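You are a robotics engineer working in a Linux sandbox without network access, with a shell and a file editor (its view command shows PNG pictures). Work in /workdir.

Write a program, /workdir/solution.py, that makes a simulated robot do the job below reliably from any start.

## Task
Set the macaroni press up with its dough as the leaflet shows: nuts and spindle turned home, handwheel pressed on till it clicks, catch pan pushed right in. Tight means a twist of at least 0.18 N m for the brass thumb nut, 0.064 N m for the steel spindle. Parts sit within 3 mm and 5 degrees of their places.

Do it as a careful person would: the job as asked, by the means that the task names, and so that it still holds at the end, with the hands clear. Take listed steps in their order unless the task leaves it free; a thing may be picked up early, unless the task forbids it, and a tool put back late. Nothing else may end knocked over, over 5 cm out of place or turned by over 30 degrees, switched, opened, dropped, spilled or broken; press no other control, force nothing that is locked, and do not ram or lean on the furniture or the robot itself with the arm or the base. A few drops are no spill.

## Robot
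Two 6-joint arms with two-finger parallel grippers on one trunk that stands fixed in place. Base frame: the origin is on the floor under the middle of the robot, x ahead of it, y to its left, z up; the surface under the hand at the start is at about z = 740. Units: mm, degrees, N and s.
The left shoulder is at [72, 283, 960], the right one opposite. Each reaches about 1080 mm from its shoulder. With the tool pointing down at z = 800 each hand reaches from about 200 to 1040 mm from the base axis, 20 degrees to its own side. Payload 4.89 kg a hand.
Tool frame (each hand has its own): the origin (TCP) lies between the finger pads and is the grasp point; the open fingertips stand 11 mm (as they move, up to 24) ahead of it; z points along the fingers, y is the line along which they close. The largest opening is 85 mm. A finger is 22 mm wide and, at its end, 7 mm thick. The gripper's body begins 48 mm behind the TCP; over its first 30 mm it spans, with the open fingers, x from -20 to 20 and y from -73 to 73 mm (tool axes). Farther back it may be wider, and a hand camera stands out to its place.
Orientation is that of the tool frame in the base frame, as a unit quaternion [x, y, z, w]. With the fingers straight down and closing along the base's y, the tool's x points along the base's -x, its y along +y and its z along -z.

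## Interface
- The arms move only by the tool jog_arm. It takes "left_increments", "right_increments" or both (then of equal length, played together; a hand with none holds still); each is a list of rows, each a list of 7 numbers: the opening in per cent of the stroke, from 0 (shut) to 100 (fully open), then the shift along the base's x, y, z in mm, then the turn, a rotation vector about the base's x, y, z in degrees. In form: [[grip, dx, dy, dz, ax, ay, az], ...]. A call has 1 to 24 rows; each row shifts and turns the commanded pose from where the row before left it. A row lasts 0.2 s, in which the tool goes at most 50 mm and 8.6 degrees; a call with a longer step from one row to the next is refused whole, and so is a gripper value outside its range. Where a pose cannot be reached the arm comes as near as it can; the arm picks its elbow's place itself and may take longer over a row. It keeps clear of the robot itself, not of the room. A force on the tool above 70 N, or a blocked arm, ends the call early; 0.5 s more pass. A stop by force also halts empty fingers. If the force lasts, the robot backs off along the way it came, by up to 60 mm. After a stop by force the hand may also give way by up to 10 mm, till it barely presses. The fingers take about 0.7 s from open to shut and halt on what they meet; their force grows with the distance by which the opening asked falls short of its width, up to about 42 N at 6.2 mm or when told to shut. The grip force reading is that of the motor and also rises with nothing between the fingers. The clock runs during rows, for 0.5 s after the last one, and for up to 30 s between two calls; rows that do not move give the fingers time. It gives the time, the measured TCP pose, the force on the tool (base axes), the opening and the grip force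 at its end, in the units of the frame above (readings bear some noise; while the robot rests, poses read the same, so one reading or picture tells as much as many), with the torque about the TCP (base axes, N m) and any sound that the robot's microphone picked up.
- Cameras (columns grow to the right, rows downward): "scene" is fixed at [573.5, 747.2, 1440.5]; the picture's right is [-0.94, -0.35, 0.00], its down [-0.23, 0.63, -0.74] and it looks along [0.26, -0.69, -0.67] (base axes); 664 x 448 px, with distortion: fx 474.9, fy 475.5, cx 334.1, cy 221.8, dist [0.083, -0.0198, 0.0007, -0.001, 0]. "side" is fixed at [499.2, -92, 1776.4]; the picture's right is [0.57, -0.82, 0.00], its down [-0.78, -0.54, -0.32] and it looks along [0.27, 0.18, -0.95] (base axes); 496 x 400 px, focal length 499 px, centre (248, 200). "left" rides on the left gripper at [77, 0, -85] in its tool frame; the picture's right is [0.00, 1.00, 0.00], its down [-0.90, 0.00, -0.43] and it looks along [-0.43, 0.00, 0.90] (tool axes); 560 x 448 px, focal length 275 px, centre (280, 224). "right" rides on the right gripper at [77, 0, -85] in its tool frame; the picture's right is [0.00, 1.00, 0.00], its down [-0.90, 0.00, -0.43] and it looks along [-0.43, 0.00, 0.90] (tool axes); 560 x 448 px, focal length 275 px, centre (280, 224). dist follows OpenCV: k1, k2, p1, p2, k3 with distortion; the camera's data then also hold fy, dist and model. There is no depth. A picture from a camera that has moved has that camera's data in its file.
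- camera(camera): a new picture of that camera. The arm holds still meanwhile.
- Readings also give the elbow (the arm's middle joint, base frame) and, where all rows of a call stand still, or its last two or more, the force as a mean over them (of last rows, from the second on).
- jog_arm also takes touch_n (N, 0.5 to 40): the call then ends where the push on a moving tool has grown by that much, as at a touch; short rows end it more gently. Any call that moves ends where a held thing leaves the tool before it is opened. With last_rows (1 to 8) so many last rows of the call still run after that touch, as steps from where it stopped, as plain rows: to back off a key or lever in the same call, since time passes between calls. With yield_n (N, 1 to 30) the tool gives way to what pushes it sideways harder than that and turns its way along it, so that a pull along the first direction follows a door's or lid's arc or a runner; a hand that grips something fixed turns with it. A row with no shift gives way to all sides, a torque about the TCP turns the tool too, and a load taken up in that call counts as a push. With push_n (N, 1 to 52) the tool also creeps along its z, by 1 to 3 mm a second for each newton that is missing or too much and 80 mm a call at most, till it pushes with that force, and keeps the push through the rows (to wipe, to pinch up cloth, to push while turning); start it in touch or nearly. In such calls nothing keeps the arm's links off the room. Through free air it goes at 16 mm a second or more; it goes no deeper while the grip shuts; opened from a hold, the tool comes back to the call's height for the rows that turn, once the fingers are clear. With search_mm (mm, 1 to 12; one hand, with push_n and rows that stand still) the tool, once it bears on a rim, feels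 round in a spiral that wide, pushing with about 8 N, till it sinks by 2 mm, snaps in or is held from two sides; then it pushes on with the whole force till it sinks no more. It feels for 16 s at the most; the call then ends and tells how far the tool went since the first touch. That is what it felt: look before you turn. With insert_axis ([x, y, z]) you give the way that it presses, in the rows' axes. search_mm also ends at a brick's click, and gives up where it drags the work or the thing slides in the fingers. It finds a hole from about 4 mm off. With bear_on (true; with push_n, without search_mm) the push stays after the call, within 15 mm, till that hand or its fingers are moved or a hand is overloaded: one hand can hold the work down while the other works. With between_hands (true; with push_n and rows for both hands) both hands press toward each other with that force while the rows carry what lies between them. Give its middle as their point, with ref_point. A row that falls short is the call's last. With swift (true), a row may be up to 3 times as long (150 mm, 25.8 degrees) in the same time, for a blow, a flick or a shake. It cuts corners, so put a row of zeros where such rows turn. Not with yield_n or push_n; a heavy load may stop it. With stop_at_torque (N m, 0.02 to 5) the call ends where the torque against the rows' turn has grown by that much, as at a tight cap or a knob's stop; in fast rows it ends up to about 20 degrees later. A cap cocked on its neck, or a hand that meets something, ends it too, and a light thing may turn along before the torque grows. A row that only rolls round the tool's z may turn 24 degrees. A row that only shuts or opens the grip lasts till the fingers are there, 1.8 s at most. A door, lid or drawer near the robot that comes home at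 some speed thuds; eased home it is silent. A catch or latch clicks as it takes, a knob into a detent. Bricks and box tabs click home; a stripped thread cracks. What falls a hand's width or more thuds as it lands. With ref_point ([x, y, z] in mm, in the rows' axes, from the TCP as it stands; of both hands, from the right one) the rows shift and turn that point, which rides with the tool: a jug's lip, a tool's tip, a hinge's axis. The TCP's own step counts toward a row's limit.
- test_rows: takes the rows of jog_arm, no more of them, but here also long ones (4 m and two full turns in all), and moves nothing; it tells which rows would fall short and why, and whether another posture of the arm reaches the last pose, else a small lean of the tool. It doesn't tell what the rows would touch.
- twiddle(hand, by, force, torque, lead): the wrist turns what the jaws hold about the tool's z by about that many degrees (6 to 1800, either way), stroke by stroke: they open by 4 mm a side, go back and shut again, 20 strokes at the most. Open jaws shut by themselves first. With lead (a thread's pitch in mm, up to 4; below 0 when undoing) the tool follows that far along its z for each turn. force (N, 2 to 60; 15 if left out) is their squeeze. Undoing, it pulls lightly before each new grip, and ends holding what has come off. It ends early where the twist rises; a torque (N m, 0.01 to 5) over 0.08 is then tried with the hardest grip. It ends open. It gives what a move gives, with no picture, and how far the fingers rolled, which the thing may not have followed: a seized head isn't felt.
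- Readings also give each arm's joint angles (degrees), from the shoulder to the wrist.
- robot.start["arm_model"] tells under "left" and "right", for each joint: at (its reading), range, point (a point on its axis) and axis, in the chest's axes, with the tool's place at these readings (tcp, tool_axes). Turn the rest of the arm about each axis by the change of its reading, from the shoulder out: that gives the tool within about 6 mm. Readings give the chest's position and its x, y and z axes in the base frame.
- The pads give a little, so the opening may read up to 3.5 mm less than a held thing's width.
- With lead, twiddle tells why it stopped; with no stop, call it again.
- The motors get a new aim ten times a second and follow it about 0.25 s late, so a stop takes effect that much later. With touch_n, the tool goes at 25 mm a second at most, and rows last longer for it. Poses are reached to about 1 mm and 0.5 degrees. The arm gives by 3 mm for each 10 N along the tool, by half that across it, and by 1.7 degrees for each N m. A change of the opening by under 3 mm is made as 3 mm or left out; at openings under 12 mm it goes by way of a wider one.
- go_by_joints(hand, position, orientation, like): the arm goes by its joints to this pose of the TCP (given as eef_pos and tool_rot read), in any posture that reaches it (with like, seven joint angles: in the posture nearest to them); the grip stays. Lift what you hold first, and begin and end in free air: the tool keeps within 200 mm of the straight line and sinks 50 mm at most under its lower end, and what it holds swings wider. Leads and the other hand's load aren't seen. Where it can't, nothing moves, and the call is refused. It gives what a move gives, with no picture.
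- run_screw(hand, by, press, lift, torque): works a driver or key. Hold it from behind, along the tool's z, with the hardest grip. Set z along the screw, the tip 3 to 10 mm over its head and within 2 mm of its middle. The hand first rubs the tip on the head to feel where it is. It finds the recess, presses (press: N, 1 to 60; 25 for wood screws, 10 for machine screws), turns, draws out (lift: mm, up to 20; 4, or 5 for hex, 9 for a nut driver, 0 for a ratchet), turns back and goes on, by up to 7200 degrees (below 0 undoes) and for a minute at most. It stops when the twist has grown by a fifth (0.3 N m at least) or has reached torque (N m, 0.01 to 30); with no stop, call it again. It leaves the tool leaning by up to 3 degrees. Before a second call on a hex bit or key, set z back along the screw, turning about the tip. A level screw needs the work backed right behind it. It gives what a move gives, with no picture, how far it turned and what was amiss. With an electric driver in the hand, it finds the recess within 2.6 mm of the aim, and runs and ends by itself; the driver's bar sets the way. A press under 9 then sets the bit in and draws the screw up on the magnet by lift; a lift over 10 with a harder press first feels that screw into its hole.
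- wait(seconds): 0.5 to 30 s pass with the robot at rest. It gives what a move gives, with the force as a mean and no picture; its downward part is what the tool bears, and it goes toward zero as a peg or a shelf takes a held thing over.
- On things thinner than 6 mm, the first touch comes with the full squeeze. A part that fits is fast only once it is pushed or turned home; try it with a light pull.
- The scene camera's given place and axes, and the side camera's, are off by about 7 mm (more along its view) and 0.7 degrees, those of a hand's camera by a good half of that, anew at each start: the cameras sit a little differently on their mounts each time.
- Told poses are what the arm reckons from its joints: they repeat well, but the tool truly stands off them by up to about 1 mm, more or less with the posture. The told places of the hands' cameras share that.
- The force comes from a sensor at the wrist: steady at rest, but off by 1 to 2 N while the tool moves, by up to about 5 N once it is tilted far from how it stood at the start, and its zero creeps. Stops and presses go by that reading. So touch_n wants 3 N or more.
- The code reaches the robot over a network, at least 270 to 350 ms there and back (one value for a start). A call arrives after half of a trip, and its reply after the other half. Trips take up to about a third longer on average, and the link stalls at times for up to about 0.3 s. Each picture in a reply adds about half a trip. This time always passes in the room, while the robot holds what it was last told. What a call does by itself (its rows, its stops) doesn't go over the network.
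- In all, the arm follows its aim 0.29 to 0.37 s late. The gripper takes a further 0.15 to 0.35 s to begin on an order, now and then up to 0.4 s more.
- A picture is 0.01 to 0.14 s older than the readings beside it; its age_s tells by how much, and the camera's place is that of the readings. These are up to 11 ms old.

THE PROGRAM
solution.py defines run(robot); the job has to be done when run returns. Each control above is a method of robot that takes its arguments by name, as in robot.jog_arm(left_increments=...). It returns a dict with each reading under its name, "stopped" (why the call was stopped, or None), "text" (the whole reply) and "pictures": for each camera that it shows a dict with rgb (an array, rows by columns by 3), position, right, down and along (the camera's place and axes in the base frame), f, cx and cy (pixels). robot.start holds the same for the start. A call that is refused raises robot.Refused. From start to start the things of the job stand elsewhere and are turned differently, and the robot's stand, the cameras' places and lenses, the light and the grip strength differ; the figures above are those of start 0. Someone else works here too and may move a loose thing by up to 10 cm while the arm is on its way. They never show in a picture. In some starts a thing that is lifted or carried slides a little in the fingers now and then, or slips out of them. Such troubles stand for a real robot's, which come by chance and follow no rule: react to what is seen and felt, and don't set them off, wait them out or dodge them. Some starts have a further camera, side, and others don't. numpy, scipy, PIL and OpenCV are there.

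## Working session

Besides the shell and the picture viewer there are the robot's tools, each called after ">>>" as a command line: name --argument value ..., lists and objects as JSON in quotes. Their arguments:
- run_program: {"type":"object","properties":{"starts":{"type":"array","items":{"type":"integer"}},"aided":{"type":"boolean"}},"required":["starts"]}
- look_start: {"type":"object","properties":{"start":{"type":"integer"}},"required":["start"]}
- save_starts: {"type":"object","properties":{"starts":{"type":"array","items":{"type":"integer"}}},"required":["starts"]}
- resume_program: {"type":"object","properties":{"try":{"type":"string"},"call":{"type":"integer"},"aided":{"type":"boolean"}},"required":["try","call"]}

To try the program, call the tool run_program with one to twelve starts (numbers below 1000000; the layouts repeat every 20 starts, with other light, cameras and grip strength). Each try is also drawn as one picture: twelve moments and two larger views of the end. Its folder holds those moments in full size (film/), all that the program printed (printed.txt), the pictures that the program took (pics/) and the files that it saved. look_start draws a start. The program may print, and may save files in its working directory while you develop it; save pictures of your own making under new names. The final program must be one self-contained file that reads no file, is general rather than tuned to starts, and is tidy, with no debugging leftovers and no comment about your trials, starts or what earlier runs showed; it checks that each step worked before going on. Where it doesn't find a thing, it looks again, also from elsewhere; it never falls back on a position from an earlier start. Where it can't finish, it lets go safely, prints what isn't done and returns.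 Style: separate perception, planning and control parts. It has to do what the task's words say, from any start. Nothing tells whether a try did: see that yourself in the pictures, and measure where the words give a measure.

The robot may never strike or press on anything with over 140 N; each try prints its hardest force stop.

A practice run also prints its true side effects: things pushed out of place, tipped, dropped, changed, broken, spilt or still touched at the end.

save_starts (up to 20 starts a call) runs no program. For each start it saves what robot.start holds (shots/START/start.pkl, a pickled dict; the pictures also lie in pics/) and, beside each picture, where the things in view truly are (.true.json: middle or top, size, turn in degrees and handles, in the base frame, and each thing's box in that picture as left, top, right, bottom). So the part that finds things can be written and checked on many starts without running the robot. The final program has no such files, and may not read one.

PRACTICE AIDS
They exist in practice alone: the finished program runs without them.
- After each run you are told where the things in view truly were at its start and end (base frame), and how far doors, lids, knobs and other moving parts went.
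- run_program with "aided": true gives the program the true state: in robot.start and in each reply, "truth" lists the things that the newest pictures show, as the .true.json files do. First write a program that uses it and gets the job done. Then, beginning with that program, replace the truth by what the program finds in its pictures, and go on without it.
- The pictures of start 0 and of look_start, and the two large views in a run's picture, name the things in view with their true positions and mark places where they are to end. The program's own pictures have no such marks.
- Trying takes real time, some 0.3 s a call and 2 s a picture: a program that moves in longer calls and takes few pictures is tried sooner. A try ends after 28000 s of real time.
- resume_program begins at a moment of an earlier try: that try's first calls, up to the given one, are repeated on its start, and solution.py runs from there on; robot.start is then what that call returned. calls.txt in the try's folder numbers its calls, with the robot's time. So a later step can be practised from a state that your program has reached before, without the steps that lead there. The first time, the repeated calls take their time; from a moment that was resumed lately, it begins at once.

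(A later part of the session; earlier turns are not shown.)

View /workdir/v/a.png

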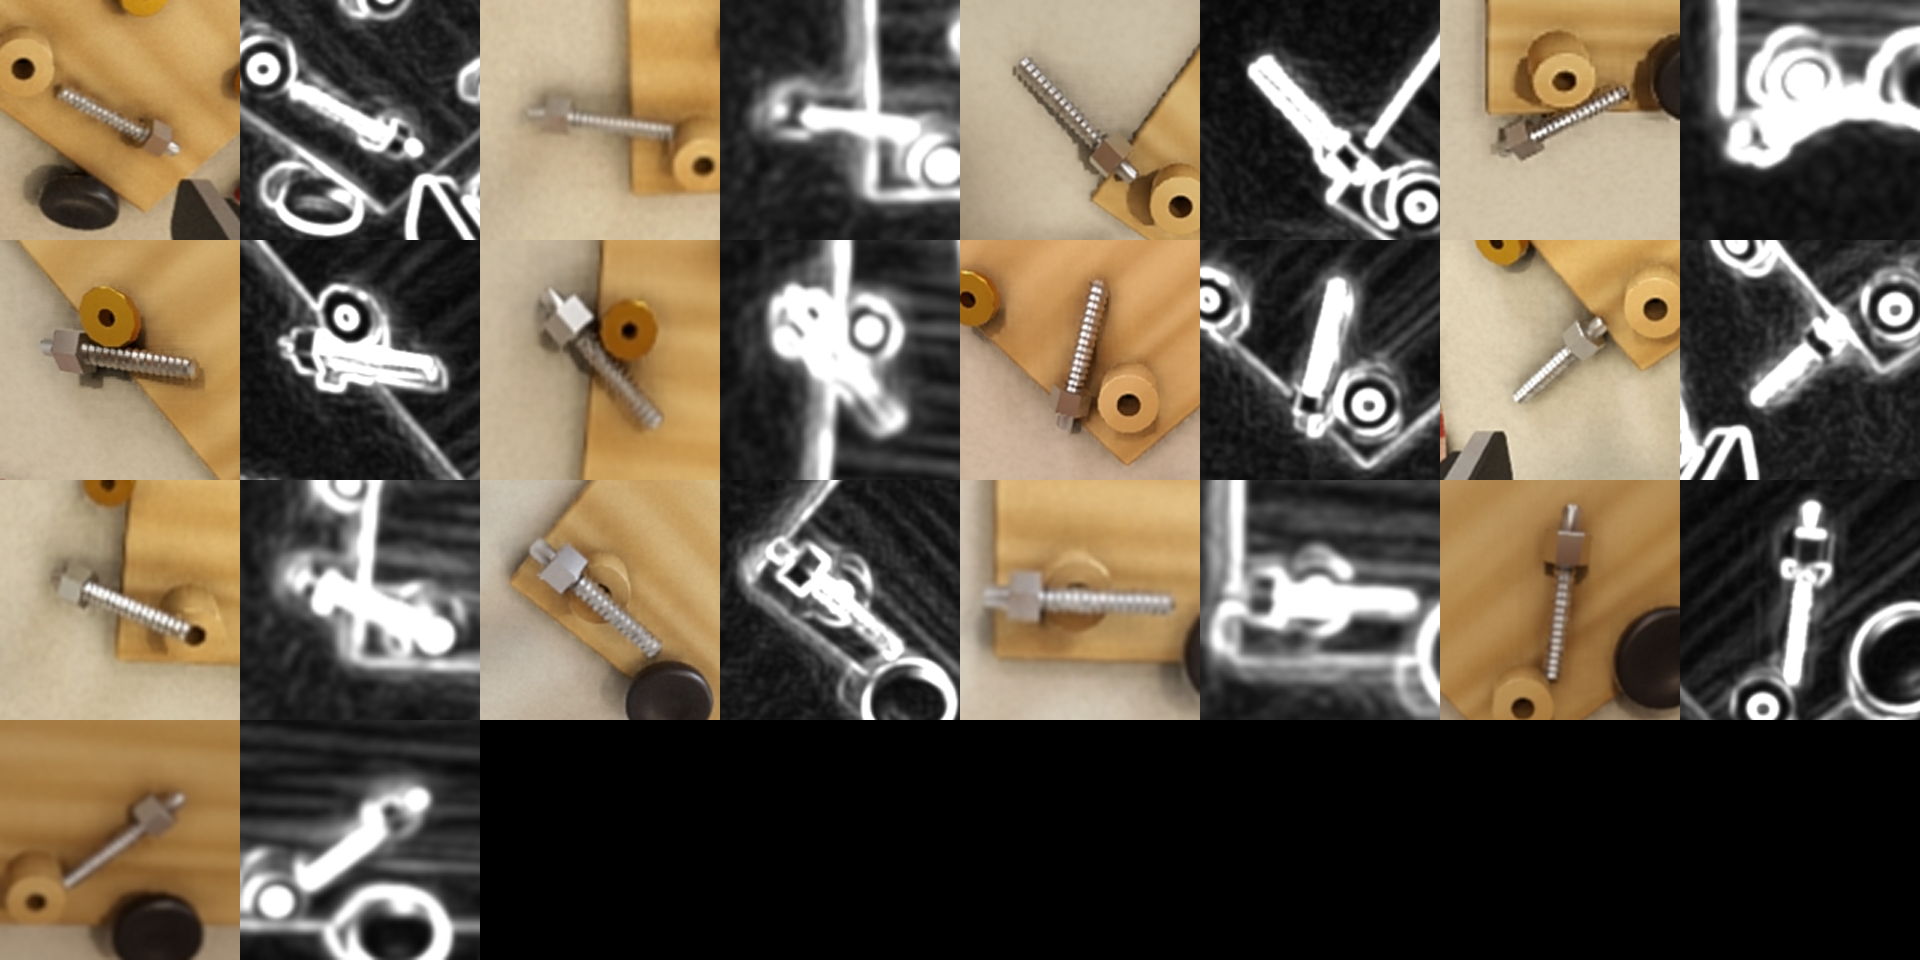

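```bash
cd /workdir && ls && wc -l src/*.py && cat src/a_geometry.py
```

```text
__pycache__
build.sh
cal.pkl
cal4_left.npy
cal4_right.npy
calib_off.py
collect.py
common.py
dev.py
ds.py
e1.py
ed.py
explore1.py
explore2.py
explore3.py
explore4.py
explore5.py
explore6.py
explore7.py
explore8.py
lay.py
lg.sh
lib0.py
pics
poses.pkl
poses2.pkl
rp.py
runs
shots
solution.py
src
src_v1
src_v2
src_v3
start0
t1.py
t10.py
t11.py
t12.py
t13.py
t2.py
t20.py
t21.py
t22.py
t23.py
t24.py
t25.py
t26.py
t27.py
t28.py
t3.py
t30.py
t31.py
t32.py
t4.py
t40.py
t41.py
t42.py
t43.py
t44.py
t5.py
t50.py
t51.py
t52.py
t6.py
t7.py
t8.py
t9.py
tools.py
v
x_dough.py
x_dough2.py
x_drop.py
x_step.py
z_debug.py
  400 src/a_geometry.py
  369 src/b_perception.py
  363 src/c_planning.py
  629 src/d_control.py
 1761 total
"""Sets up the macaroni press as its leaflet shows.

The file has four parts: geometry (shapes of the things and of the hand), perception (model edges
fitted to the hand cameras' pictures), planning (choice of grasps that touch nothing else) and
control (arm moves and the steps of the job). Units: mm, degrees, N; poses are in the base frame.
"""
from copy import copy
from dataclasses import dataclass, field
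from functools import cached_property
from itertools import groupby, product

import cv2
import numpy as np
from scipy.spatial.transform import Rotation

# ======================================================================================
# Geometry
# ======================================================================================

TABLE, BOARD = 740.0, 749.0
LEVELS = np.array([TABLE, BOARD, 753.4, 806.2, 922.0])  # where a part may lie: also on the apron, deck or bridge
UP = np.array([0.0, 0.0, 1.0])


def unit(v):
    v = np.asarray(v, float)
    return v / np.maximum(np.linalg.norm(v, axis=-1, keepdims=True), 1e-9)


def turn(vector):
    """Rotation matrix of a rotation vector in degrees."""
    return cv2.Rodrigues(np.radians(np.asarray(vector, float)))[0]


def turn_between(start, end):
    """Rotation vector, in degrees, that takes one orientation into another."""
    return Rotation.from_matrix(end @ start.T).as_rotvec(degrees=True)


def wrap(angle, period=360.0):
    return (angle + period / 2) % period - period / 2


def pointing_down(yaw=0.0, lean=0.0):
    """Tool orientation. At yaw 0 the camera is on the robot's side; lean > 0 swings the body over it."""
    return turn(UP * yaw) @ turn([0, -lean, 0]) @ np.diag([-1.0, 1.0, -1.0])


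@dataclass
class Pose:
    p: np.ndarray
    R: np.ndarray = field(default_factory=lambda: np.eye(3))

    def __post_init__(self):
        self.p = np.array(self.p, float)

    def __call__(self, points):
        return np.asarray(points, float) @ self.R.T + self.p

    def __matmul__(self, other):
        return Pose(self(other.p), self.R @ other.R)

    def inverse(self):
        return Pose(-self.R.T @ self.p, self.R.T)

    def shifted(self, by):
        return Pose(self.p + by, self.R)

    @property
    def axis(self):
        return self.R[:, 2]

    @property
    def yaw(self):
        return np.degrees(np.arctan2(self.R[1, 0], self.R[0, 0]))

    @property
    def tilt(self):
        return np.degrees(np.arccos(np.clip(self.R[2, 2], -1, 1)))


class Shape:
    """A body of boxes and round pieces along its z axis, with the edges that show in pictures."""

    def __init__(self, spacing=3.0):
        self.spacing = spacing
        self.boxes, self.rounds, self.outlines = [], [], []
        self.points, self.tangents = np.zeros((0, 3)), np.zeros((0, 3))

    def _add(self, points, tangents):
        self.points = np.vstack([self.points, points])
        self.tangents = np.vstack([self.tangents, np.broadcast_to(tangents, points.shape)])
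        return self

    def _stations(self, length):
        count = max(2, int(length / self.spacing))
        return ((np.arange(count) + 0.5) / count)[:, None]

    def line(self, start, end):
        start, end = np.array(start, float), np.array(end, float)
        return self._add(start + self._stations(np.linalg.norm(end - start)) * (end - start), unit(end - start))

    def polygon(self, corners, z):
        for start, end in zip(corners, np.roll(corners, -1, axis=0)):
            self.line([*start, z], [*end, z])
        return self

    def rectangle(self, x, y, z):
        return self.polygon([(x[0], y[0]), (x[1], y[0]), (x[1], y[1]), (x[0], y[1])], z)

    def circle(self, radius, z, at=(0, 0)):
        angle = 2 * np.pi * self._stations(max(2 * np.pi * radius, 12 * self.spacing))[:, 0]
        cos, sin, zero = np.cos(angle), np.sin(angle), 0 * angle
        return self._add(np.c_[at[0] + radius * cos, at[1] + radius * sin, zero + z], np.c_[-sin, cos, zero])

    def box(self, x, y, z):
        self.boxes.append(np.array([x, y, z], float).T)
        return self

    def round(self, radius, z, at=(0, 0), top_radius=None, rims=(1,), outline=True):
        radii = (radius, radius if top_radius is None else top_radius)
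        self.rounds.append((np.array(at, float), radii, z))
        if outline:
            self.outlines.append(self.rounds[-1])
        for end in rims:
            self.circle(radii[end], z[end], at)
        return self

    def core(self, radius, z):
        """A round piece that shows no edges: what stands out beyond rounded rims."""
        return self.round(radius, z, rims=(), outline=False)

    def lowest(self, R):
        """Height of the body's lowest point over its origin, in an orientation."""
        down = R[2]
        boxes = [np.minimum(low * down, high * down).sum() for low, high in self.boxes]
        rounds = [np.r_[at, h] @ down - r * np.hypot(*down[:2]) for at, radii, z in self.rounds for r, h in zip(radii, z)]
        return min(boxes + rounds)

    def distances(self, points):
        """Distances of points from each piece of the body, a row for a piece; below zero inside it."""
        beyond = [np.abs(points - (low + high) / 2) - (high - low) / 2 for low, high in self.boxes]
        beyond += [np.c_[np.linalg.norm(points[:, :2] - at, axis=1) - max(radii),
                         np.abs(points[:, 2] - np.mean(z)) - (z[1] - z[0]) / 2] for at, radii, z in self.rounds]
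        return np.array([np.linalg.norm(np.maximum(by, 0), axis=1) + np.minimum(by.max(1), 0) for by in beyond])

    def hides(self, points, eye, margin=-0.3):
        """Which points the body hides from the eye (all in the body's frame)."""
        ray = eye - points
        ray = np.where(np.abs(ray) < 1e-9, 1e-9, ray)
        hidden = np.zeros(len(points), bool)
        for low, high in self.boxes:
            a, b = (low - margin - points) / ray, (high + margin - points) / ray
            hidden |= np.maximum(np.minimum(a, b).max(1), 0) < np.minimum(np.maximum(a, b).min(1), 1)
        for at, radii, z in self.rounds:
            a, b = (z[0] - margin - points[:, 2]) / ray[:, 2], (z[1] + margin - points[:, 2]) / ray[:, 2]
            enter, leave = np.maximum(np.minimum(a, b), 0), np.minimum(np.maximum(a, b), 1)
            offset, flat = points[:, :2] - at, ray[:, :2]
            nearest = np.clip(-(offset * flat).sum(1) / (flat * flat).sum(1), enter, leave)
            radius = np.interp(points[:, 2] + nearest * ray[:, 2], z, radii)
            hidden |= (enter < leave) & (np.linalg.norm(offset + nearest[:, None] * flat, axis=1) < radius + margin)
        return hidden

    def edges(self, eye):
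        """Points and directions of the edges that show from the eye (in the body's frame)."""
        points, tangents = [self.points], [self.tangents]
        for at, radii, z in self.outlines:
            way = eye[:2] - at
            reach = radii[0] + (radii[1] - radii[0]) * (eye[2] - z[0]) / (z[1] - z[0])
            if np.linalg.norm(way) < abs(reach) + 1:
                continue
            for spread in np.arccos(reach / np.linalg.norm(way)) * np.array([-1, 1]):
                angle = np.arctan2(way[1], way[0]) + spread
                low, high = (np.r_[at + r * np.array([np.cos(angle), np.sin(angle)]), h] for r, h in zip(radii, z))
                points.append(low + self._stations(z[1] - z[0]) * (high - low))
                tangents.append(np.broadcast_to(unit(high - low), points[-1].shape))
        points, tangents = np.vstack(points), np.vstack(tangents)
        seen = ~self.hides(points, eye)
        return points[seen], tangents[seen]


def finger_reach(width):
    """How far the fingertips stand ahead of the TCP at an opening."""
    return np.sqrt(57.09 ** 2 - (width / 2 - 5) ** 2) - 32.54


def finger_hulls(width):
    """Corner sets, in the tool frame, of convex pieces that cover the fingers and their linkage."""
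    tip, y = finger_reach(width), width / 2
    pieces = [(11.5, [(y, tip), (y + 8, tip), (y + 15, tip - 38), (y, tip - 38)]),
              (14.5, [(y - 2, tip - 37), (y + 15, tip - 37), (y + 21, tip - 56), (y - 2, tip - 50)]),
              (20.0, [(y - 2, tip - 38), (y + 12, tip - 44), (19, -90), (6, -80)]),
              (14.0, [(y + 8, tip - 44), (y + 21, tip - 52), (0.13 * width + 62, -72), (0.13 * width + 62, -95),
                      (30, -100)])]
    return [np.array([(x * half, side * across, z) for x in (-1, 1) for across, z in corners])
            for half, corners in pieces for side in (-1, 1)]


def hand_spheres(width):
    """Rows of x, y, z and radius, in the tool frame, of balls that cover the hand."""
    tip, y, knuckle = finger_reach(width), width / 2, 0.13 * width + 48
    finger = [(x, y + 4, tip - back, 4.2) for x in (-7, 0, 7) for back in (4, 12)]
    for x in (-1, 1):
        finger += [(5 * x, y + 6, tip - 22, 6), (4 * x, y + 7.5, tip - 33, 8), (2 * x, y + 9, tip - 47, 13),
                   (6 * x, (y + 7 + knuckle) / 2, -58, 14), (6 * x, knuckle, -72, 14), (6 * x, knuckle, -88, 14)]
    finger += [(0, 20, -68, 20), (0, 18, -100, 36)]
    body = [(0, 0, -115, 40), (0, 0, -140, 42), (0, 0, -170, 48), (80, 0, -100, 22), (55, 0, -112, 18), (-43, 0, -102, 20)]
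    return np.vstack([finger, np.multiply(finger, [1, -1, 1, 1]), body])


def pad_edges():
    """Edges of the fully open finger pads, in the tool frame."""
    shape = Shape(2.5)
    for y in (-1, 1):
        shape.line((11, y * 44.3, -25), (11, y * 44.3, 5)).line((11, y * 49.5, -25), (11, y * 49.5, -3))
        shape.line((11, y * 44.8, -27), (11, y * 49, -27)).line((-6, y * 42.8, 10.4), (6, y * 42.8, 10.4))
        shape.line((-10.85, y * 42.8, -25), (-10.85, y * 42.8, 5))
    return shape


POST = 64.0


def stand_shape():
    """Origin on the table under the press's axis, x along the posts, the apron toward -y."""
    shape = Shape(4)
    for x, y, z in (((-94.4, 94.4), (-99.4, 59.5), (0, 13.4)), ((-82, 82), (-40.1, 40.1), (56, 66.2))):
        shape.box(x, y, z).rectangle(x, y, z[1])
    shape.circle(39.8, 70).circle(27.4, 70).circle(20.4, 66.3)
    for side in (-1, 1):
        shape.box(sorted((side * 50, side * 76)), (-36, 36), (14, 56))
        shape.round(7.8, (66, 168), at=(side * POST, 0)).round(3.95, (168, 194.6), at=(side * POST, 0))
    return shape


def bridge_shape():
    x, y = (-79.9, 79.9), (-14.8, 14.8)
    shape = Shape(3).box(x, y, (0, 14)).rectangle(x, y, 14.2).rectangle(x, y, 0.5).circle(6.2, 14)
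    return shape.circle(4.2, 14, (POST, 0)).circle(4.2, 14, (-POST, 0))


def spindle_shape():
    corners = [turn(UP * angle)[:2, 1] * 12 for angle in range(0, 360, 60)]
    shape = Shape(1.5).core(10.5, (61.3, 75.8)).polygon(corners, 75.8).polygon(corners, 61.3)
    for corner in corners:
        shape.line([*corner, 61.3], [*corner, 75.8])
    return shape.round(5, (75.8, 86.7)).round(5, (0, 61.3), rims=())


def pan_shape():
    """Origin under the middle of the tray, the handle toward -y."""
    shape = Shape(2.5).box((-33, 33), (-33, 33), (0, 2.5)).box((-7.8, 7.8), (-69.8, -34.7), (7.8, 17.8))
    for wall in ((-34.6, -32.5), (32.5, 34.6)):
        shape.box(wall, (-34.6, 34.6), (0, 18.6)).box((-34.6, 34.6), wall, (0, 18.6))
    for side in turned(360, 90):
        for y, z in ((34.7, 18.6), (32.4, 18.7), (28.8, 2.6)):
            shape.line(side @ [5 - y, y, z], side @ [y - 5, y, z])
    for z in (7.8, 17.8):
        shape.line([-7.8, -37, z], [-7.8, -68, z]).line([7.8, -37, z], [7.8, -68, z])
        shape.line([-6, -69.8, z], [6, -69.8, z])
    return shape


def leaflet_shape():
    """The leaning sheet, with the origin on its lower edge below the red panel and z off its face."""
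    return Shape(5).box((-364, 56), (0, 328), (-60, 0)).rectangle((-40.5, 40.5), (15, 81), 0).line(
        (-150, 0, 0), (56, 0, 0))


def ring(radius, z, count=8):
    return np.array([turn(UP * 360 * i / count) @ [radius, 0, z] for i in range(count)])


def lattice(xs, ys, zs):
    return np.stack(np.meshgrid(xs, ys, zs, indexing="ij"), -1).reshape(-1, 3).astype(float)


def turned(period, step, base=np.eye(3)):
    return [turn(UP * yaw) @ base for yaw in np.arange(0, period, step)]


def tipped(*angles):
    """Orientations of a round part that leans by these angles, to any side."""
    return [R for angle in angles for R in turned(360, 45 if angle < 30 else 20, turn([0, angle, 0]))]


@dataclass(frozen=True)
class Grip:
    """A place where a part can be taken."""
    middle: tuple  # of the faces that the pads bear on
    width: float
    depth: float  # by which the fingertips pass the middle
    spins: range = range(0, 360, 15)  # the yaws of the tool that fit it

    @property
    def level(self):
        """Height of an upright tool's TCP over the part's origin."""
        return self.middle[2] - self.depth + finger_reach(self.width)


@dataclass(eq=False)
class Part:
    name: str
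    shape: Shape
    patches: list  # (colour, points that show it), the most telling first
    rests: list  # the orientations in which it is looked for first
    fallen: list = ()  # and those in which it may lie after a fall
    height: float = 0
    grip: Grip = None  # for putting it in
    other_grips: list = ()  # for standing it upright first
    reversible: bool = False


UPRIGHT = [np.eye(3)]
UPSIDE_DOWN = turn([180, 0, 0])
PADS = pad_edges()
HOLDER = Shape().round(17, (0, 30))
STAND = Part("stand", stand_shape(),
             [("red", lattice([-85, -30, 30, 85], [-90, -60, 52], [13])), ("red", lattice([-45, 45], [-30, 30], [66]))],
             turned(360, 6))
LEAFLET = Part("leaflet", leaflet_shape(),
               [("red", lattice([-33, -15, 15, 33], [22, 35, 74], [0])), ("plain", lattice([-48, 48], [8, 48, 72], [0]))],
               turned(360, 8, turn([55, 0, 0])))
DIE = Part("die", Shape(2).round(26.2, (0.2, 15.1), rims=(0, 1)).core(24, (0, 16)), [("brass", ring(21, 8))],
           UPRIGHT + tipped(20), tipped(45, 70, 90), 16,
           Grip((0, 0, 8), 53, 2), [Grip((0, 0, 8), 53, 7), Grip((0, 0, -1.5), 53, 11)])
BARREL = Part("barrel", Shape(2).round(29.7, (1, 75.3), rims=(0, 1)).circle(26.8, 75.3), [("shade", ring(17, 75))],
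              UPRIGHT + tipped(10), tipped(90), 75, Grip((0, 0, 60), 60, 10), [Grip((0, 0, 37), 60, 10)], reversible=True)
DOUGH = Part("dough", Shape(2).round(23.1, (2, 27.5), top_radius=24, rims=(0,))
             .round(24, (27.5, 52.6), top_radius=23.1).core(17, (0, 55)),
             [("dough", np.r_[ring(16, 9, 5), ring(16, 46, 5)])], UPRIGHT + tipped(15) + turned(180, 15, turn([90, 0, 0])),
             [], 55, Grip((0, 0, 41), 47, 8), [Grip((0, 0, 27.5), 48, 8)], reversible=True)
PLUNGER = Part("plunger", Shape(2).round(25.9, (2, 17), rims=(0, 1)).round(11.7, (17, 28.4)).core(21, (0, 17)),
               [("white", np.r_[ring(20, 14), ring(6, 26, 3)])],
               UPRIGHT + tipped(20), tipped(45, 90, 120, 142) + [UPSIDE_DOWN], 29,
               Grip((0, 0, 23), 24, 4.5), [Grip((0, 0, 9.5), 52, 7)])
BRIDGE = Part("bridge", bridge_shape(), [("red", lattice([-74, -45, -20, 20, 45, 74], [-7, 7], [11]))],
              turned(180, 5), [], 14, Grip((0, 0, 7), 30, 4, range(0, 360, 180)))
NUT = Part("nut", Shape(1.5).round(13.6, (6, 16), rims=(0, 1)).round(8, (0, 6), rims=(0,)).circle(3.8, 16).circle(3.8, 0),
           [("brass", ring(9.5, 11))], UPRIGHT + tipped(25, 50), tipped(90, 155) + [UPSIDE_DOWN], 16,
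           Grip((0, 0, 11), 28, 7), [Grip((0, 0, -1.5), 28, 11)])
SPINDLE = Part("spindle", spindle_shape(), [("steel", np.r_[ring(7, 72, 6), [[0, 0, 84]]])],
               turned(60, 15), turned(360, 8, turn([0, 84, 0]) @ turn(UP * 30)), 87,
               Grip((0, 0, 68), 21, 9, range(30, 360, 60)), [Grip((0, 0, 68), 23, 7, range(0, 360, 60))])
HANDWHEEL = Part("handwheel", Shape(2).round(27.6, (17.5, 23.6), rims=(0, 1)).core(22, (20, 26))
                 .round(12, (0, 17.5), rims=(0,)).circle(5, 0),
                 [("black", np.r_[ring(21, 21), ring(8, 21, 3)])],
                 UPRIGHT + tipped(25, 45), tipped(90, 135, 158) + [UPSIDE_DOWN], 26,
                 Grip((0, 0, 20.5), 56, 9.5), [Grip((0, 0, 2), 24, 8)])
PAN = Part("pan", pan_shape(),
           [("black", lattice([-3, 3], [-44, -53, -62], [13])), ("steel", lattice([-18, 0, 18], [-18, 0, 18], [8]))],
           turned(360, 8), turned(360, 8, UPSIDE_DOWN), 20,
           Grip((0, -55, 13), 16, 6, range(90, 360, 180)), [Grip((0, -55, 1), 16, 11, range(90, 360, 180))])


@dataclass(frozen=True)
class Thread:
    pitch: float
    torque: float  # N m, to which it is tightened
    snug: float  # N m, from which it is turned in small steps
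    step: float  # degrees


@dataclass(eq=False)
class Seat:
    """A part's place in the stand's frame, with two heights over it."""
    part: Part
    pose: Pose
    mouth: float = 0  # where the part would meet a rim if it were out of line
    rest: float = 0  # to where it is lowered
    thread: Thread = None

    @property
    def fast(self):
        """Whether the part is screwed or clicked on, so that it is felt or heard to be home."""
        return self.thread is not None or self.part is HANDWHEEL

    @property
    def hover(self):
        """How far over its rest the part is lined up."""
        return self.mouth - self.rest + 10

    @property
    def leeway(self):
        """How far over its rest a part may stop that has gone in."""
        return max(2.5, 1.5 + (self.mouth - self.rest) / 3)


NUT_THREAD, SPINDLE_THREAD = Thread(1.25, 0.26, 0.12, 3), Thread(4, 0.11, 0.07, 1.5)
SEATS = [  # in the leaflet's order
    Seat(DIE, Pose([0, 0, 66]), 4),
    Seat(BARREL, Pose([0, 0, 70]), 12),
    Seat(DOUGH, Pose([0, 0, 82]), 63, 34),
    Seat(PLUNGER, Pose([0, 0, 137]), 8),
    Seat(BRIDGE, Pose([0, 0, 168]), 27),
    Seat(NUT, Pose([POST, 0, 182]), 13, 7, NUT_THREAD),
    Seat(NUT, Pose([-POST, 0, 182]), 13, 7, NUT_THREAD),
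    Seat(SPINDLE, Pose([0, 0, 166.5]), 15.5, 13.5, SPINDLE_THREAD),
    Seat(HANDWHEEL, Pose([0, 0, 242]), 11, 2)]
PAN_HOME = Seat(PAN, Pose([0, 0, 14]))
```

```bash
cd /workdir && cat src/b_perception.py
```

```text
# ======================================================================================
# Perception
# ======================================================================================

SEEN = 0.42  # the score from which a sighting is believed
GUESSED = 1.0  # the score of a place where a part was let go or lost: it is looked for there first
NOMINAL_MOUNT = Pose([77.1, 0.0, -85.15], turn([0, -25.52, 0]) @ turn([0, 0, 90]))

# Ranges of log(green), log(red / green) and log(green / blue), each less that of the table.
COLOURS = dict(
    table=((-0.9, 0.2), (-0.06, 0.09), (-0.1, 0.12)),
    wood=((-0.9, 0.15), (0.09, 0.35), (0.2, 0.6)),
    plain=((-0.9, 0.5), (-0.1, 0.2), (-0.2, 0.25)),
    white=((-0.2, 0.5), (-0.12, 0.05), (-0.2, 0.02)),
    dough=((-0.35, 0.3), (-0.06, 0.115), (0.13, 0.6)),
    shaded_dough=((-1.1, 0.3), (0, 0.3), (0.25, 0.7)),
    brass=((-1.6, 0.4), (-0.15, 0.8), (0.68, 3)),
    red=((-3, 0), (0.5, 2), (-0.2, 0.55)),
    black=((-3, -0.7), (-0.2, 0.3), (-0.3, 0.2)),
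    shade=((-4, -0.55), (-0.1, 0.5), (-0.2, 0.7)),
    steel=((-1.1, -0.12), (-0.1, 0.3), (-0.15, 0.24)))


class Camera:
    """A hand camera: where it sits on the tool, as far as that is known."""

    def __init__(self):
        self.mount = NOMINAL_MOUNT


def told_tool_pose(picture):
    axes = np.column_stack([picture["right"], picture["down"], picture["along"]])
    return Pose(picture["position"], Rotation.from_matrix(axes).as_matrix()) @ NOMINAL_MOUNT.inverse()


class View:
    """A picture with the tool pose that it was taken from."""

    def __init__(self, picture, camera, width):
        self.camera = camera
        self.tool = told_tool_pose(picture)
        self.f, self.centre = picture["f"], np.array([picture["cx"], picture["cy"]]) - 0.5
        self.rgb = picture["rgb"]
        self.image = cv2.GaussianBlur(self.rgb.astype(np.float32), (0, 0), 0.6)
        self.free = self._unhidden_by_hand(width)
        self._colours = {}

    @property
    def eye(self):
        return self.tool @ self.camera.mount

    def _unhidden_by_hand(self, width):
        hand = np.zeros(self.rgb.shape[:2], np.uint8)
        for corners in finger_hulls(width):
            ahead = self.camera.mount.inverse()(corners)
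            pixels = ahead[:, :2] / np.maximum(ahead[:, 2:], 5) * self.f + self.centre
            cv2.fillConvexPoly(hand, cv2.convexHull(pixels.astype(np.int32)), 1)
        hand[-55:] = hand[0] = hand[:, 0] = hand[:, -1] = 1
        return cv2.dilate(hand, np.ones((9, 9), np.uint8)) == 0

    @cached_property
    def _tones(self):
        red, green, blue = np.log(self.image + 8).transpose(2, 0, 1)
        tones = np.stack([green, red - green, green - blue], -1)
        pale = self.free & (green > 4.35) & (red > blue) & (tones[..., 1] < 0.22) & (tones[..., 2] < 0.33)
        return tones - np.median(tones[pale if pale.any() else self.free], axis=0)

    def colour(self, name):
        """How well each pixel has a colour, from 0 to 1."""
        if name not in self._colours:
            low, high = np.array(COLOURS[name]).T
            inside = np.minimum(self._tones - low, high - self._tones) / [0.12, 0.04, 0.04]
            self._colours[name] = np.clip(0.5 + inside, 0, 1).prod(2).astype(np.float32)
        return self._colours[name]

    @cached_property
    def grain(self):
        """Cosine and sine of twice the direction across the nearby edge, fading where there is none."""
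        du, dv = (cv2.Sobel(self.image, cv2.CV_32F, *order, scale=1 / 8) for order in ((1, 0), (0, 1)))
        uu, vv, uv = (cv2.GaussianBlur(product.sum(2), (0, 0), 1.3) for product in (du * du, dv * dv, du * dv))
        return np.stack([uu - vv, 2 * uv], -1) / (uu + vv + 40)[..., None]

    def hint(self, name):
        """Where a thing of this colour may be: the colour close by and an edge not far off."""
        edge = cv2.dilate((np.linalg.norm(self.grain, axis=2) > 0.5) * self.free.view(np.uint8), np.ones((61, 61)))
        return cv2.dilate(self.colour(name) * self.free, np.ones((9, 9))) * edge

    def project(self, points):
        ahead = self.eye.inverse()(points)
        return ahead[..., :2] / np.maximum(ahead[..., 2:], 1) * self.f + self.centre

    def shows(self, pixels):
        size = np.array(self.free.shape[::-1])
        index = np.clip(np.rint(pixels), 0, size - 1).astype(int)
        return self.free[index[..., 1], index[..., 0]]

    def sample(self, pixels, image=None):
        """Interpolated values at a two-dimensional array of pixels."""
        return np.concatenate([cv2.remap(self.image if image is None else image, rows.astype(np.float32), None,
                                         cv2.INTER_LINEAR, borderMode=cv2.BORDER_REPLICATE)
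                               for rows in np.array_split(pixels, 1 + len(pixels) // 30000)])

    def uncovered(self, points, covers):
        """Which points none of the placed shapes hides."""
        return ~np.any([shape.hides(at.inverse()(points), at.inverse()(self.eye.p), margin=1.0) for shape, at in covers], axis=0)


def expected_edges(view, shape, pose, covers=()):
    """Edge points of a placed shape that a view should show, their pixels and the edges' normals there."""
    points, tangents = shape.edges(pose.inverse()(view.eye.p))
    points, tangents = pose(points), tangents @ pose.R.T
    pixels = view.project(points)
    seen = (view.shows(pixels) | (shape is PADS)) & view.uncovered(points, covers)
    along = unit(view.project(points + 0.5 * tangents) - pixels)
    return points[seen], pixels[seen], np.c_[-along[:, 1], along[:, 0]][seen]


def nearest_edges(view, pixels, normals, reach):
    """Looks along each normal for the picture's edge; gives its offset in pixels and how clear it is."""
    if not len(pixels):
        return np.zeros(0), np.zeros(0)
    steps = np.arange(-np.ceil(reach) - 2, np.ceil(reach) + 2.1, 0.5)
    line = pixels[:, None] + steps[None, :, None] * normals[:, None]
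    aside = np.c_[normals[:, 1], -normals[:, 0]][:, None]
    profile = sum(view.sample(line + shift * aside) for shift in (-1, 0, 1)) / 3
    slope = np.linalg.norm(profile[:, 2:] - profile[:, :-2], axis=2)
    before, here, after, steps = slope[:, :-2], slope[:, 1:-1], slope[:, 2:], steps[2:-2]
    merit = np.sqrt(here) * np.exp(-(steps / reach) ** 2) * (here >= before) * (here > after)
    rows, best = np.arange(len(pixels)), merit.argmax(1)
    before, here, after = before[rows, best], here[rows, best], after[rows, best]
    offset = steps[best] + 0.25 * (before - after) / np.minimum(before - 2 * here + after, -1e-6)
    clear = np.where(merit[rows, best] > 0, here ** 2 / (here ** 2 + 8.0 ** 2), 0)
    return np.where(clear > 0, offset, 0), clear


def edge_equations(view, shape, pose, reach, covers=()):
    """One row an edge point: how it moves with the pose (6), with the mount (6), its offset and its clarity."""
    points, pixels, normals = expected_edges(view, shape, pose, covers)
    eye = view.eye
    ahead = eye.inverse()(points)
    pull = np.c_[normals, -(normals * ahead[:, :2]).sum(1) / ahead[:, 2]] * view.f / ahead[:, 2:] @ eye.R.T
    by_pose = np.c_[pull, np.cross(points - pose.p, pull)] * (shape is not PADS)
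    by_mount = -np.c_[pull @ view.tool.R, np.cross(points - eye.p, pull) @ view.tool.R]
    return np.column_stack([by_pose, by_mount, *nearest_edges(view, pixels, normals, reach)])


def robust_step(equations, reach, strayed, slack):
    """Least-squares step that ignores stray edges and is drawn back to the first guess."""
    jacobian, offset, clear = equations[:, :len(slack)], equations[:, -2], equations[:, -1]
    stiffness, step = 1 / slack ** 2, np.zeros(len(slack))
    for scale in (0.6 * reach, 0.4 * reach, 0.3 * reach):
        weight = clear / (1 + ((offset - jacobian @ step) / scale) ** 2) / max(1, reach / 2) ** 2
        step = np.linalg.solve(jacobian.T * weight @ jacobian + np.diag(stiffness),
                               jacobian.T @ (weight * offset) - stiffness * strayed)
    return step


def six(shift, degrees):
    return np.r_[np.broadcast_to(shift, 3), np.radians(np.broadcast_to(degrees, 3))]


def gap(start, end):
    return six(end.p - start.p, turn_between(start.R, end.R))


def stepped(pose, step):
    return Pose(pose.p + step[:3], turn(np.degrees(step[3:])) @ pose.R)


def fit(views, shape, guess, slack, reaches=(6, 4, 3, 2, 2, 1.5, 1.5), covers=()):
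    """Moves a shape until its edges lie on those of the pictures; gives the pose and the share of edges found."""
    pose, support = guess, 0.0
    for reach in reaches:
        equations = np.vstack([edge_equations(view, shape, pose, reach, covers) for view in views])
        if len(equations) < 8:
            return guess, 0.0
        support = np.mean(equations[:, -1] * np.exp(-equations[:, -2] ** 2 / 2))
        pose = stepped(pose, robust_step(equations, reach, gap(guess, pose), slack))
    return pose, support


def calibrate(camera, views, guess, covers=()):
    """Fits the camera's mount and the stand's pose to views of the stand taken with open fingers."""
    pose, slack = guess, np.r_[six([10, 10, 0.3], [0.02, 0.02, 5]), six(2, 0.15)]
    for i, reach in enumerate((12, 10, 8, 6, 4, 3, 2, 4, 3, 2, 1.5, 1.5)):
        equations = [edge_equations(view, STAND.shape, pose, reach, covers) for view in views]
        if i > 6:
            equations += [edge_equations(view, PADS, view.tool, reach) for view in views]
        step = robust_step(np.vstack(equations), reach,
                           np.r_[gap(guess, pose), gap(NOMINAL_MOUNT, camera.mount)], slack)
        pose, camera.mount = stepped(pose, step[:6]), stepped(camera.mount, step[6:])
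    return fit(views, STAND.shape, pose, slack[:6], (1.5,), covers)


@dataclass(eq=False)
class Sighting:
    part: Part
    pose: Pose
    score: float

    @property
    def middle(self):
        return self.pose([0, 0, self.part.height / 2])


def seen_mean(views, points, value):
    """Mean of value(view, pixels) over the points of each row and the views that show them."""
    total = count = 0
    for view in views:
        pixels = view.project(points)
        seen = view.shows(pixels)
        total, count = total + (value(view, pixels) * seen).sum(1), count + seen.sum(1)
    return total / np.maximum(count, 0.8 * points.shape[1])


def has_colour(views, points, name):
    return seen_mean(views, points, lambda view, pixels: view.sample(pixels, view.colour(name)))


def colour_match(views, part, origins, R):
    return np.min([has_colour(views, origins[:, None] + points @ R.T, name) for name, points in part.patches], axis=0)


def edge_match(views, part, origins, R, count):
    """Rough agreement of the part's upper edges with the pictures, for many places at once."""
    points, tangents = part.shape.edges(R[2] * 1e4 + 1)
    chosen = np.linspace(0, len(points) - 1, count).astype(int)
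    points, tangents = origins[:, None] + points[chosen] @ R.T, tangents[chosen] @ R.T

    def agreement(view, pixels):
        du, dv = unit(view.project(points + tangents) - pixels).transpose(2, 0, 1)
        grain = view.sample(pixels, view.grain)
        return grain[..., 0] * (dv * dv - du * du) - grain[..., 1] * 2 * du * dv

    return seen_mean(views, points, agreement)


def likely_poses(views, part, cells, rests, count):
    """The best poses of a part that rests with its most telling patch over one of the cells."""
    name, patch = part.patches[0]
    hints = [(view, view.hint(name)) for view in views]
    found, hinted = [], {}
    for R in rests:
        anchor = R @ patch.mean(0)
        lift = 0 if part is LEAFLET else -part.shape.lowest(R)
        height = round(lift + anchor[2])
        if height not in hinted:
            above = cells[:, None] + UP * height
            hinted[height] = cells[np.max([view.sample(view.project(above), hint)[:, 0] for view, hint in hints], 0) > 0.5]
        origins = hinted[height] + [-anchor[0], -anchor[1], lift]
        if not len(origins):
            continue
        colour = np.sqrt(colour_match(views, part, origins, R))
        best = np.flatnonzero(colour > 0.55)
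        for samples, keep in ((11, 400), (40, 40)):
            score = colour[best] * edge_match(views, part, origins[best], R, samples) if len(best) else np.zeros(0)
            best, score = best[np.argsort(-score)[:keep]], np.sort(score)[::-1]
        found += [Sighting(part, Pose(origin, R), value) for origin, value in zip(origins[best], score)]
    kept = []
    for sighting in sorted(found, key=lambda s: -s.score):
        rivals = [other for other in kept if np.linalg.norm(other.middle - sighting.middle) < 20]
        if len(rivals) < 3 and not any(np.allclose(other.pose.R, sighting.pose.R) for other in rivals):
            kept.append(sighting)
            if len(kept) == count:
                break
    return [sighting.pose for sighting in kept]


def refine(views, part, guess, slack, reaches=(5, 4, 3, 2, 2, 1.5, 1.5)):
    pose, support = fit(views, part.shape, guess, slack, reaches)
    return Sighting(part, pose, support * np.sqrt(colour_match(views, part, pose.p[None], pose.R)[0]))


def search(views, part, cells, rests=None, count=6, earlier=()):
    """Sightings of a part over the cells or where it was seen earlier, one for each place, the best first."""
    slack = six([6, 6, 0.3], [0.02, 0.02, 5]) if part in (STAND, LEAFLET) else six(4, 8)
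    guesses = likely_poses(views, part, cells, rests or part.rests, count) + [seen.pose for seen in earlier]
    kept = []
    for sighting in sorted((refine(views, part, guess, slack) for guess in guesses), key=lambda s: -s.score):
        if all(np.linalg.norm(other.middle - sighting.middle) > 20 for other in kept):
            kept.append(sighting)
    return kept


def levelled(R):
    """The nearest orientation with the axis straight up or down."""
    axis = R[:, 2] * np.sign(R[2, 2])
    return turn(unit(np.cross(axis, UP)) * np.degrees(np.arccos(min(axis[2], 1)))) @ R


def examine(views, rough):
    """Settles from close views how a part rests: flat on the table or a board, or else leaning."""
    part, flat = rough.part, levelled(rough.pose.R)
    top = np.r_[rough.pose([0, 0, 0.8 * part.height])[:2], 0]

    def resting(R, ground):
        return Pose(top - R[:, 2] * [1, 1, 0] * 0.8 * part.height + UP * (ground - part.shape.lowest(R)), R)

    level = [refine(views, part, resting(flat, z), six([4, 4, 0.2], [0.01, 0.01, 8])) for z in (BOARD, TABLE)]
    guesses = [rough.pose] + [resting(turn(axis[:, 0] * 11) @ flat, TABLE) for axis in turned(360, 90, flat)]
    leaning = [refine(views, part, guess, six(4, 8)) for guess in guesses]
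    for seen in leaning:
        astray = np.abs(LEVELS - seen.pose.p[2] - part.shape.lowest(seen.pose.R)).min()
        seen.score *= np.exp(-max(0, astray / 10 - 0.2) ** 2)
    level, leaning = (max(sightings, key=lambda seen: seen.score) for sightings in (level, leaning))
    return leaning if leaning.score > level.score + 0.07 else level


def evidence(views, seen):
    """Edges found less edges missed: unlike the score, it favours a pose that explains more of the picture."""
    return (seen.score - 0.35) * sum(len(expected_edges(view, seen.part.shape, seen.pose)[0]) for view in views)


def recognise(views, part, cells):
    """The best sighting of a part in close views, whichever way up it lies; None if there is none."""
    found = [examine(views, rough) for _, rests in groupby([*part.rests, *part.fallen], lambda R: round(R[2, 2], 2))
             for rough in search(views, part, cells, list(rests), 4)[:1] if rough.score > 0.8 * SEEN]
    return max((seen for seen in found if seen.score > SEEN), default=None,
               key=lambda seen: evidence(views, seen) * (1.1 if seen.pose.tilt < 60 else 1))


def held_pose(view, part, expected, pivot, squeeze):
    """A held part's pose in the tool frame, squeezed as it is: it may have slid between the pads or swung."""
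    view = copy(view)
    view.tool = Pose(np.zeros(3), np.diag([1, squeeze, 1]))

    def best_fit(moves, slack, reaches):
        guesses = [Pose(pivot + UP * slide, turn([0, swing, 0])) @ expected.shifted(-pivot) for slide, swing in moves]
        return max((fit([view], part.shape, guess, slack, reaches) for guess in guesses), key=lambda fitted: fitted[1])

    unmoved = expected, best_fit([(0, 0)], six([0.4, 0.3, 0.4], 0.3), (2, 1.5, 1.5))[1]
    slid = best_fit([(2, 0), (6, 0), (10, 0)], six([0.4, 0.3, 3], 0.3), (4, 3, 2, 1.5, 1.5))
    swung = best_fit([(0, 0), (5, 0), (0, -9), (0, 9)], six([2, 0.3, 3], [0.3, 4, 0.3]), (7, 5, 3, 2, 1.5, 1.5))
    return max(((0, unmoved), (0.1, slid), (0.22, swung)), key=lambda case: case[1][1] - case[0])[1]


def on_press(views, part, guesses, slack, covers):
    """The best sighting near one of the guesses of a part that the press may largely hide; None if there is none."""
    name, patch = part.patches[0]
    found = []
    for guess in guesses:
        pose, support = fit(views, part.shape, guess, slack, (4, 3, 2, 1.5, 1.5), covers)
        patches = [(view, pose(patch)[view.uncovered(pose(patch), covers)]) for view in views]
        colour = max((has_colour([view], points[None], name)[0] for view, points in patches if len(points)), default=0)
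        found.append(Sighting(part, pose, support * (1 if part is BARREL else np.sqrt(colour))))
    return max((seen for seen in found if seen.score > SEEN), key=lambda seen: seen.score, default=None)


def height_over_seat(view, seat, stand, covers):
    """How high a part stands over its seat; infinite if it is not in line with it."""
    home = stand @ seat.pose
    if seat.part is DOUGH:
        return 0 if has_colour([view], home(ring(10, DOUGH.height))[None], "shaded_dough")[0] > 0.6 else np.inf
    guesses = [home @ Pose(UP * height, R) for height in np.arange(0, seat.mouth + 3, 4)
               for R in (SPINDLE.rests if seat.part is SPINDLE else UPRIGHT)]
    seen = on_press([view], seat.part, guesses, six([1, 1, 3], [3, 3, 6]), covers)
    if seen and np.linalg.norm((seen.pose.p - home.p)[:2]) < 4:
        return seen.pose.p[2] - home.p[2]
    return np.inf


def pan_between_rails(views, stand, covers):
    """The pan's pose in the stand's frame; None if it does not lie in its track."""
    guesses = [stand @ PAN_HOME.pose.shifted([0, -way, 0]) for way in range(0, 72, 6)]
    seen = on_press(views, PAN, guesses, six([2, 4, 1], [1, 1, 3]), covers)
    pose = seen and stand.inverse() @ seen.pose
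    return pose if seen and abs(pose.p[0]) < 4 and abs(pose.yaw) < 7 and pose.tilt < 6 else None
```

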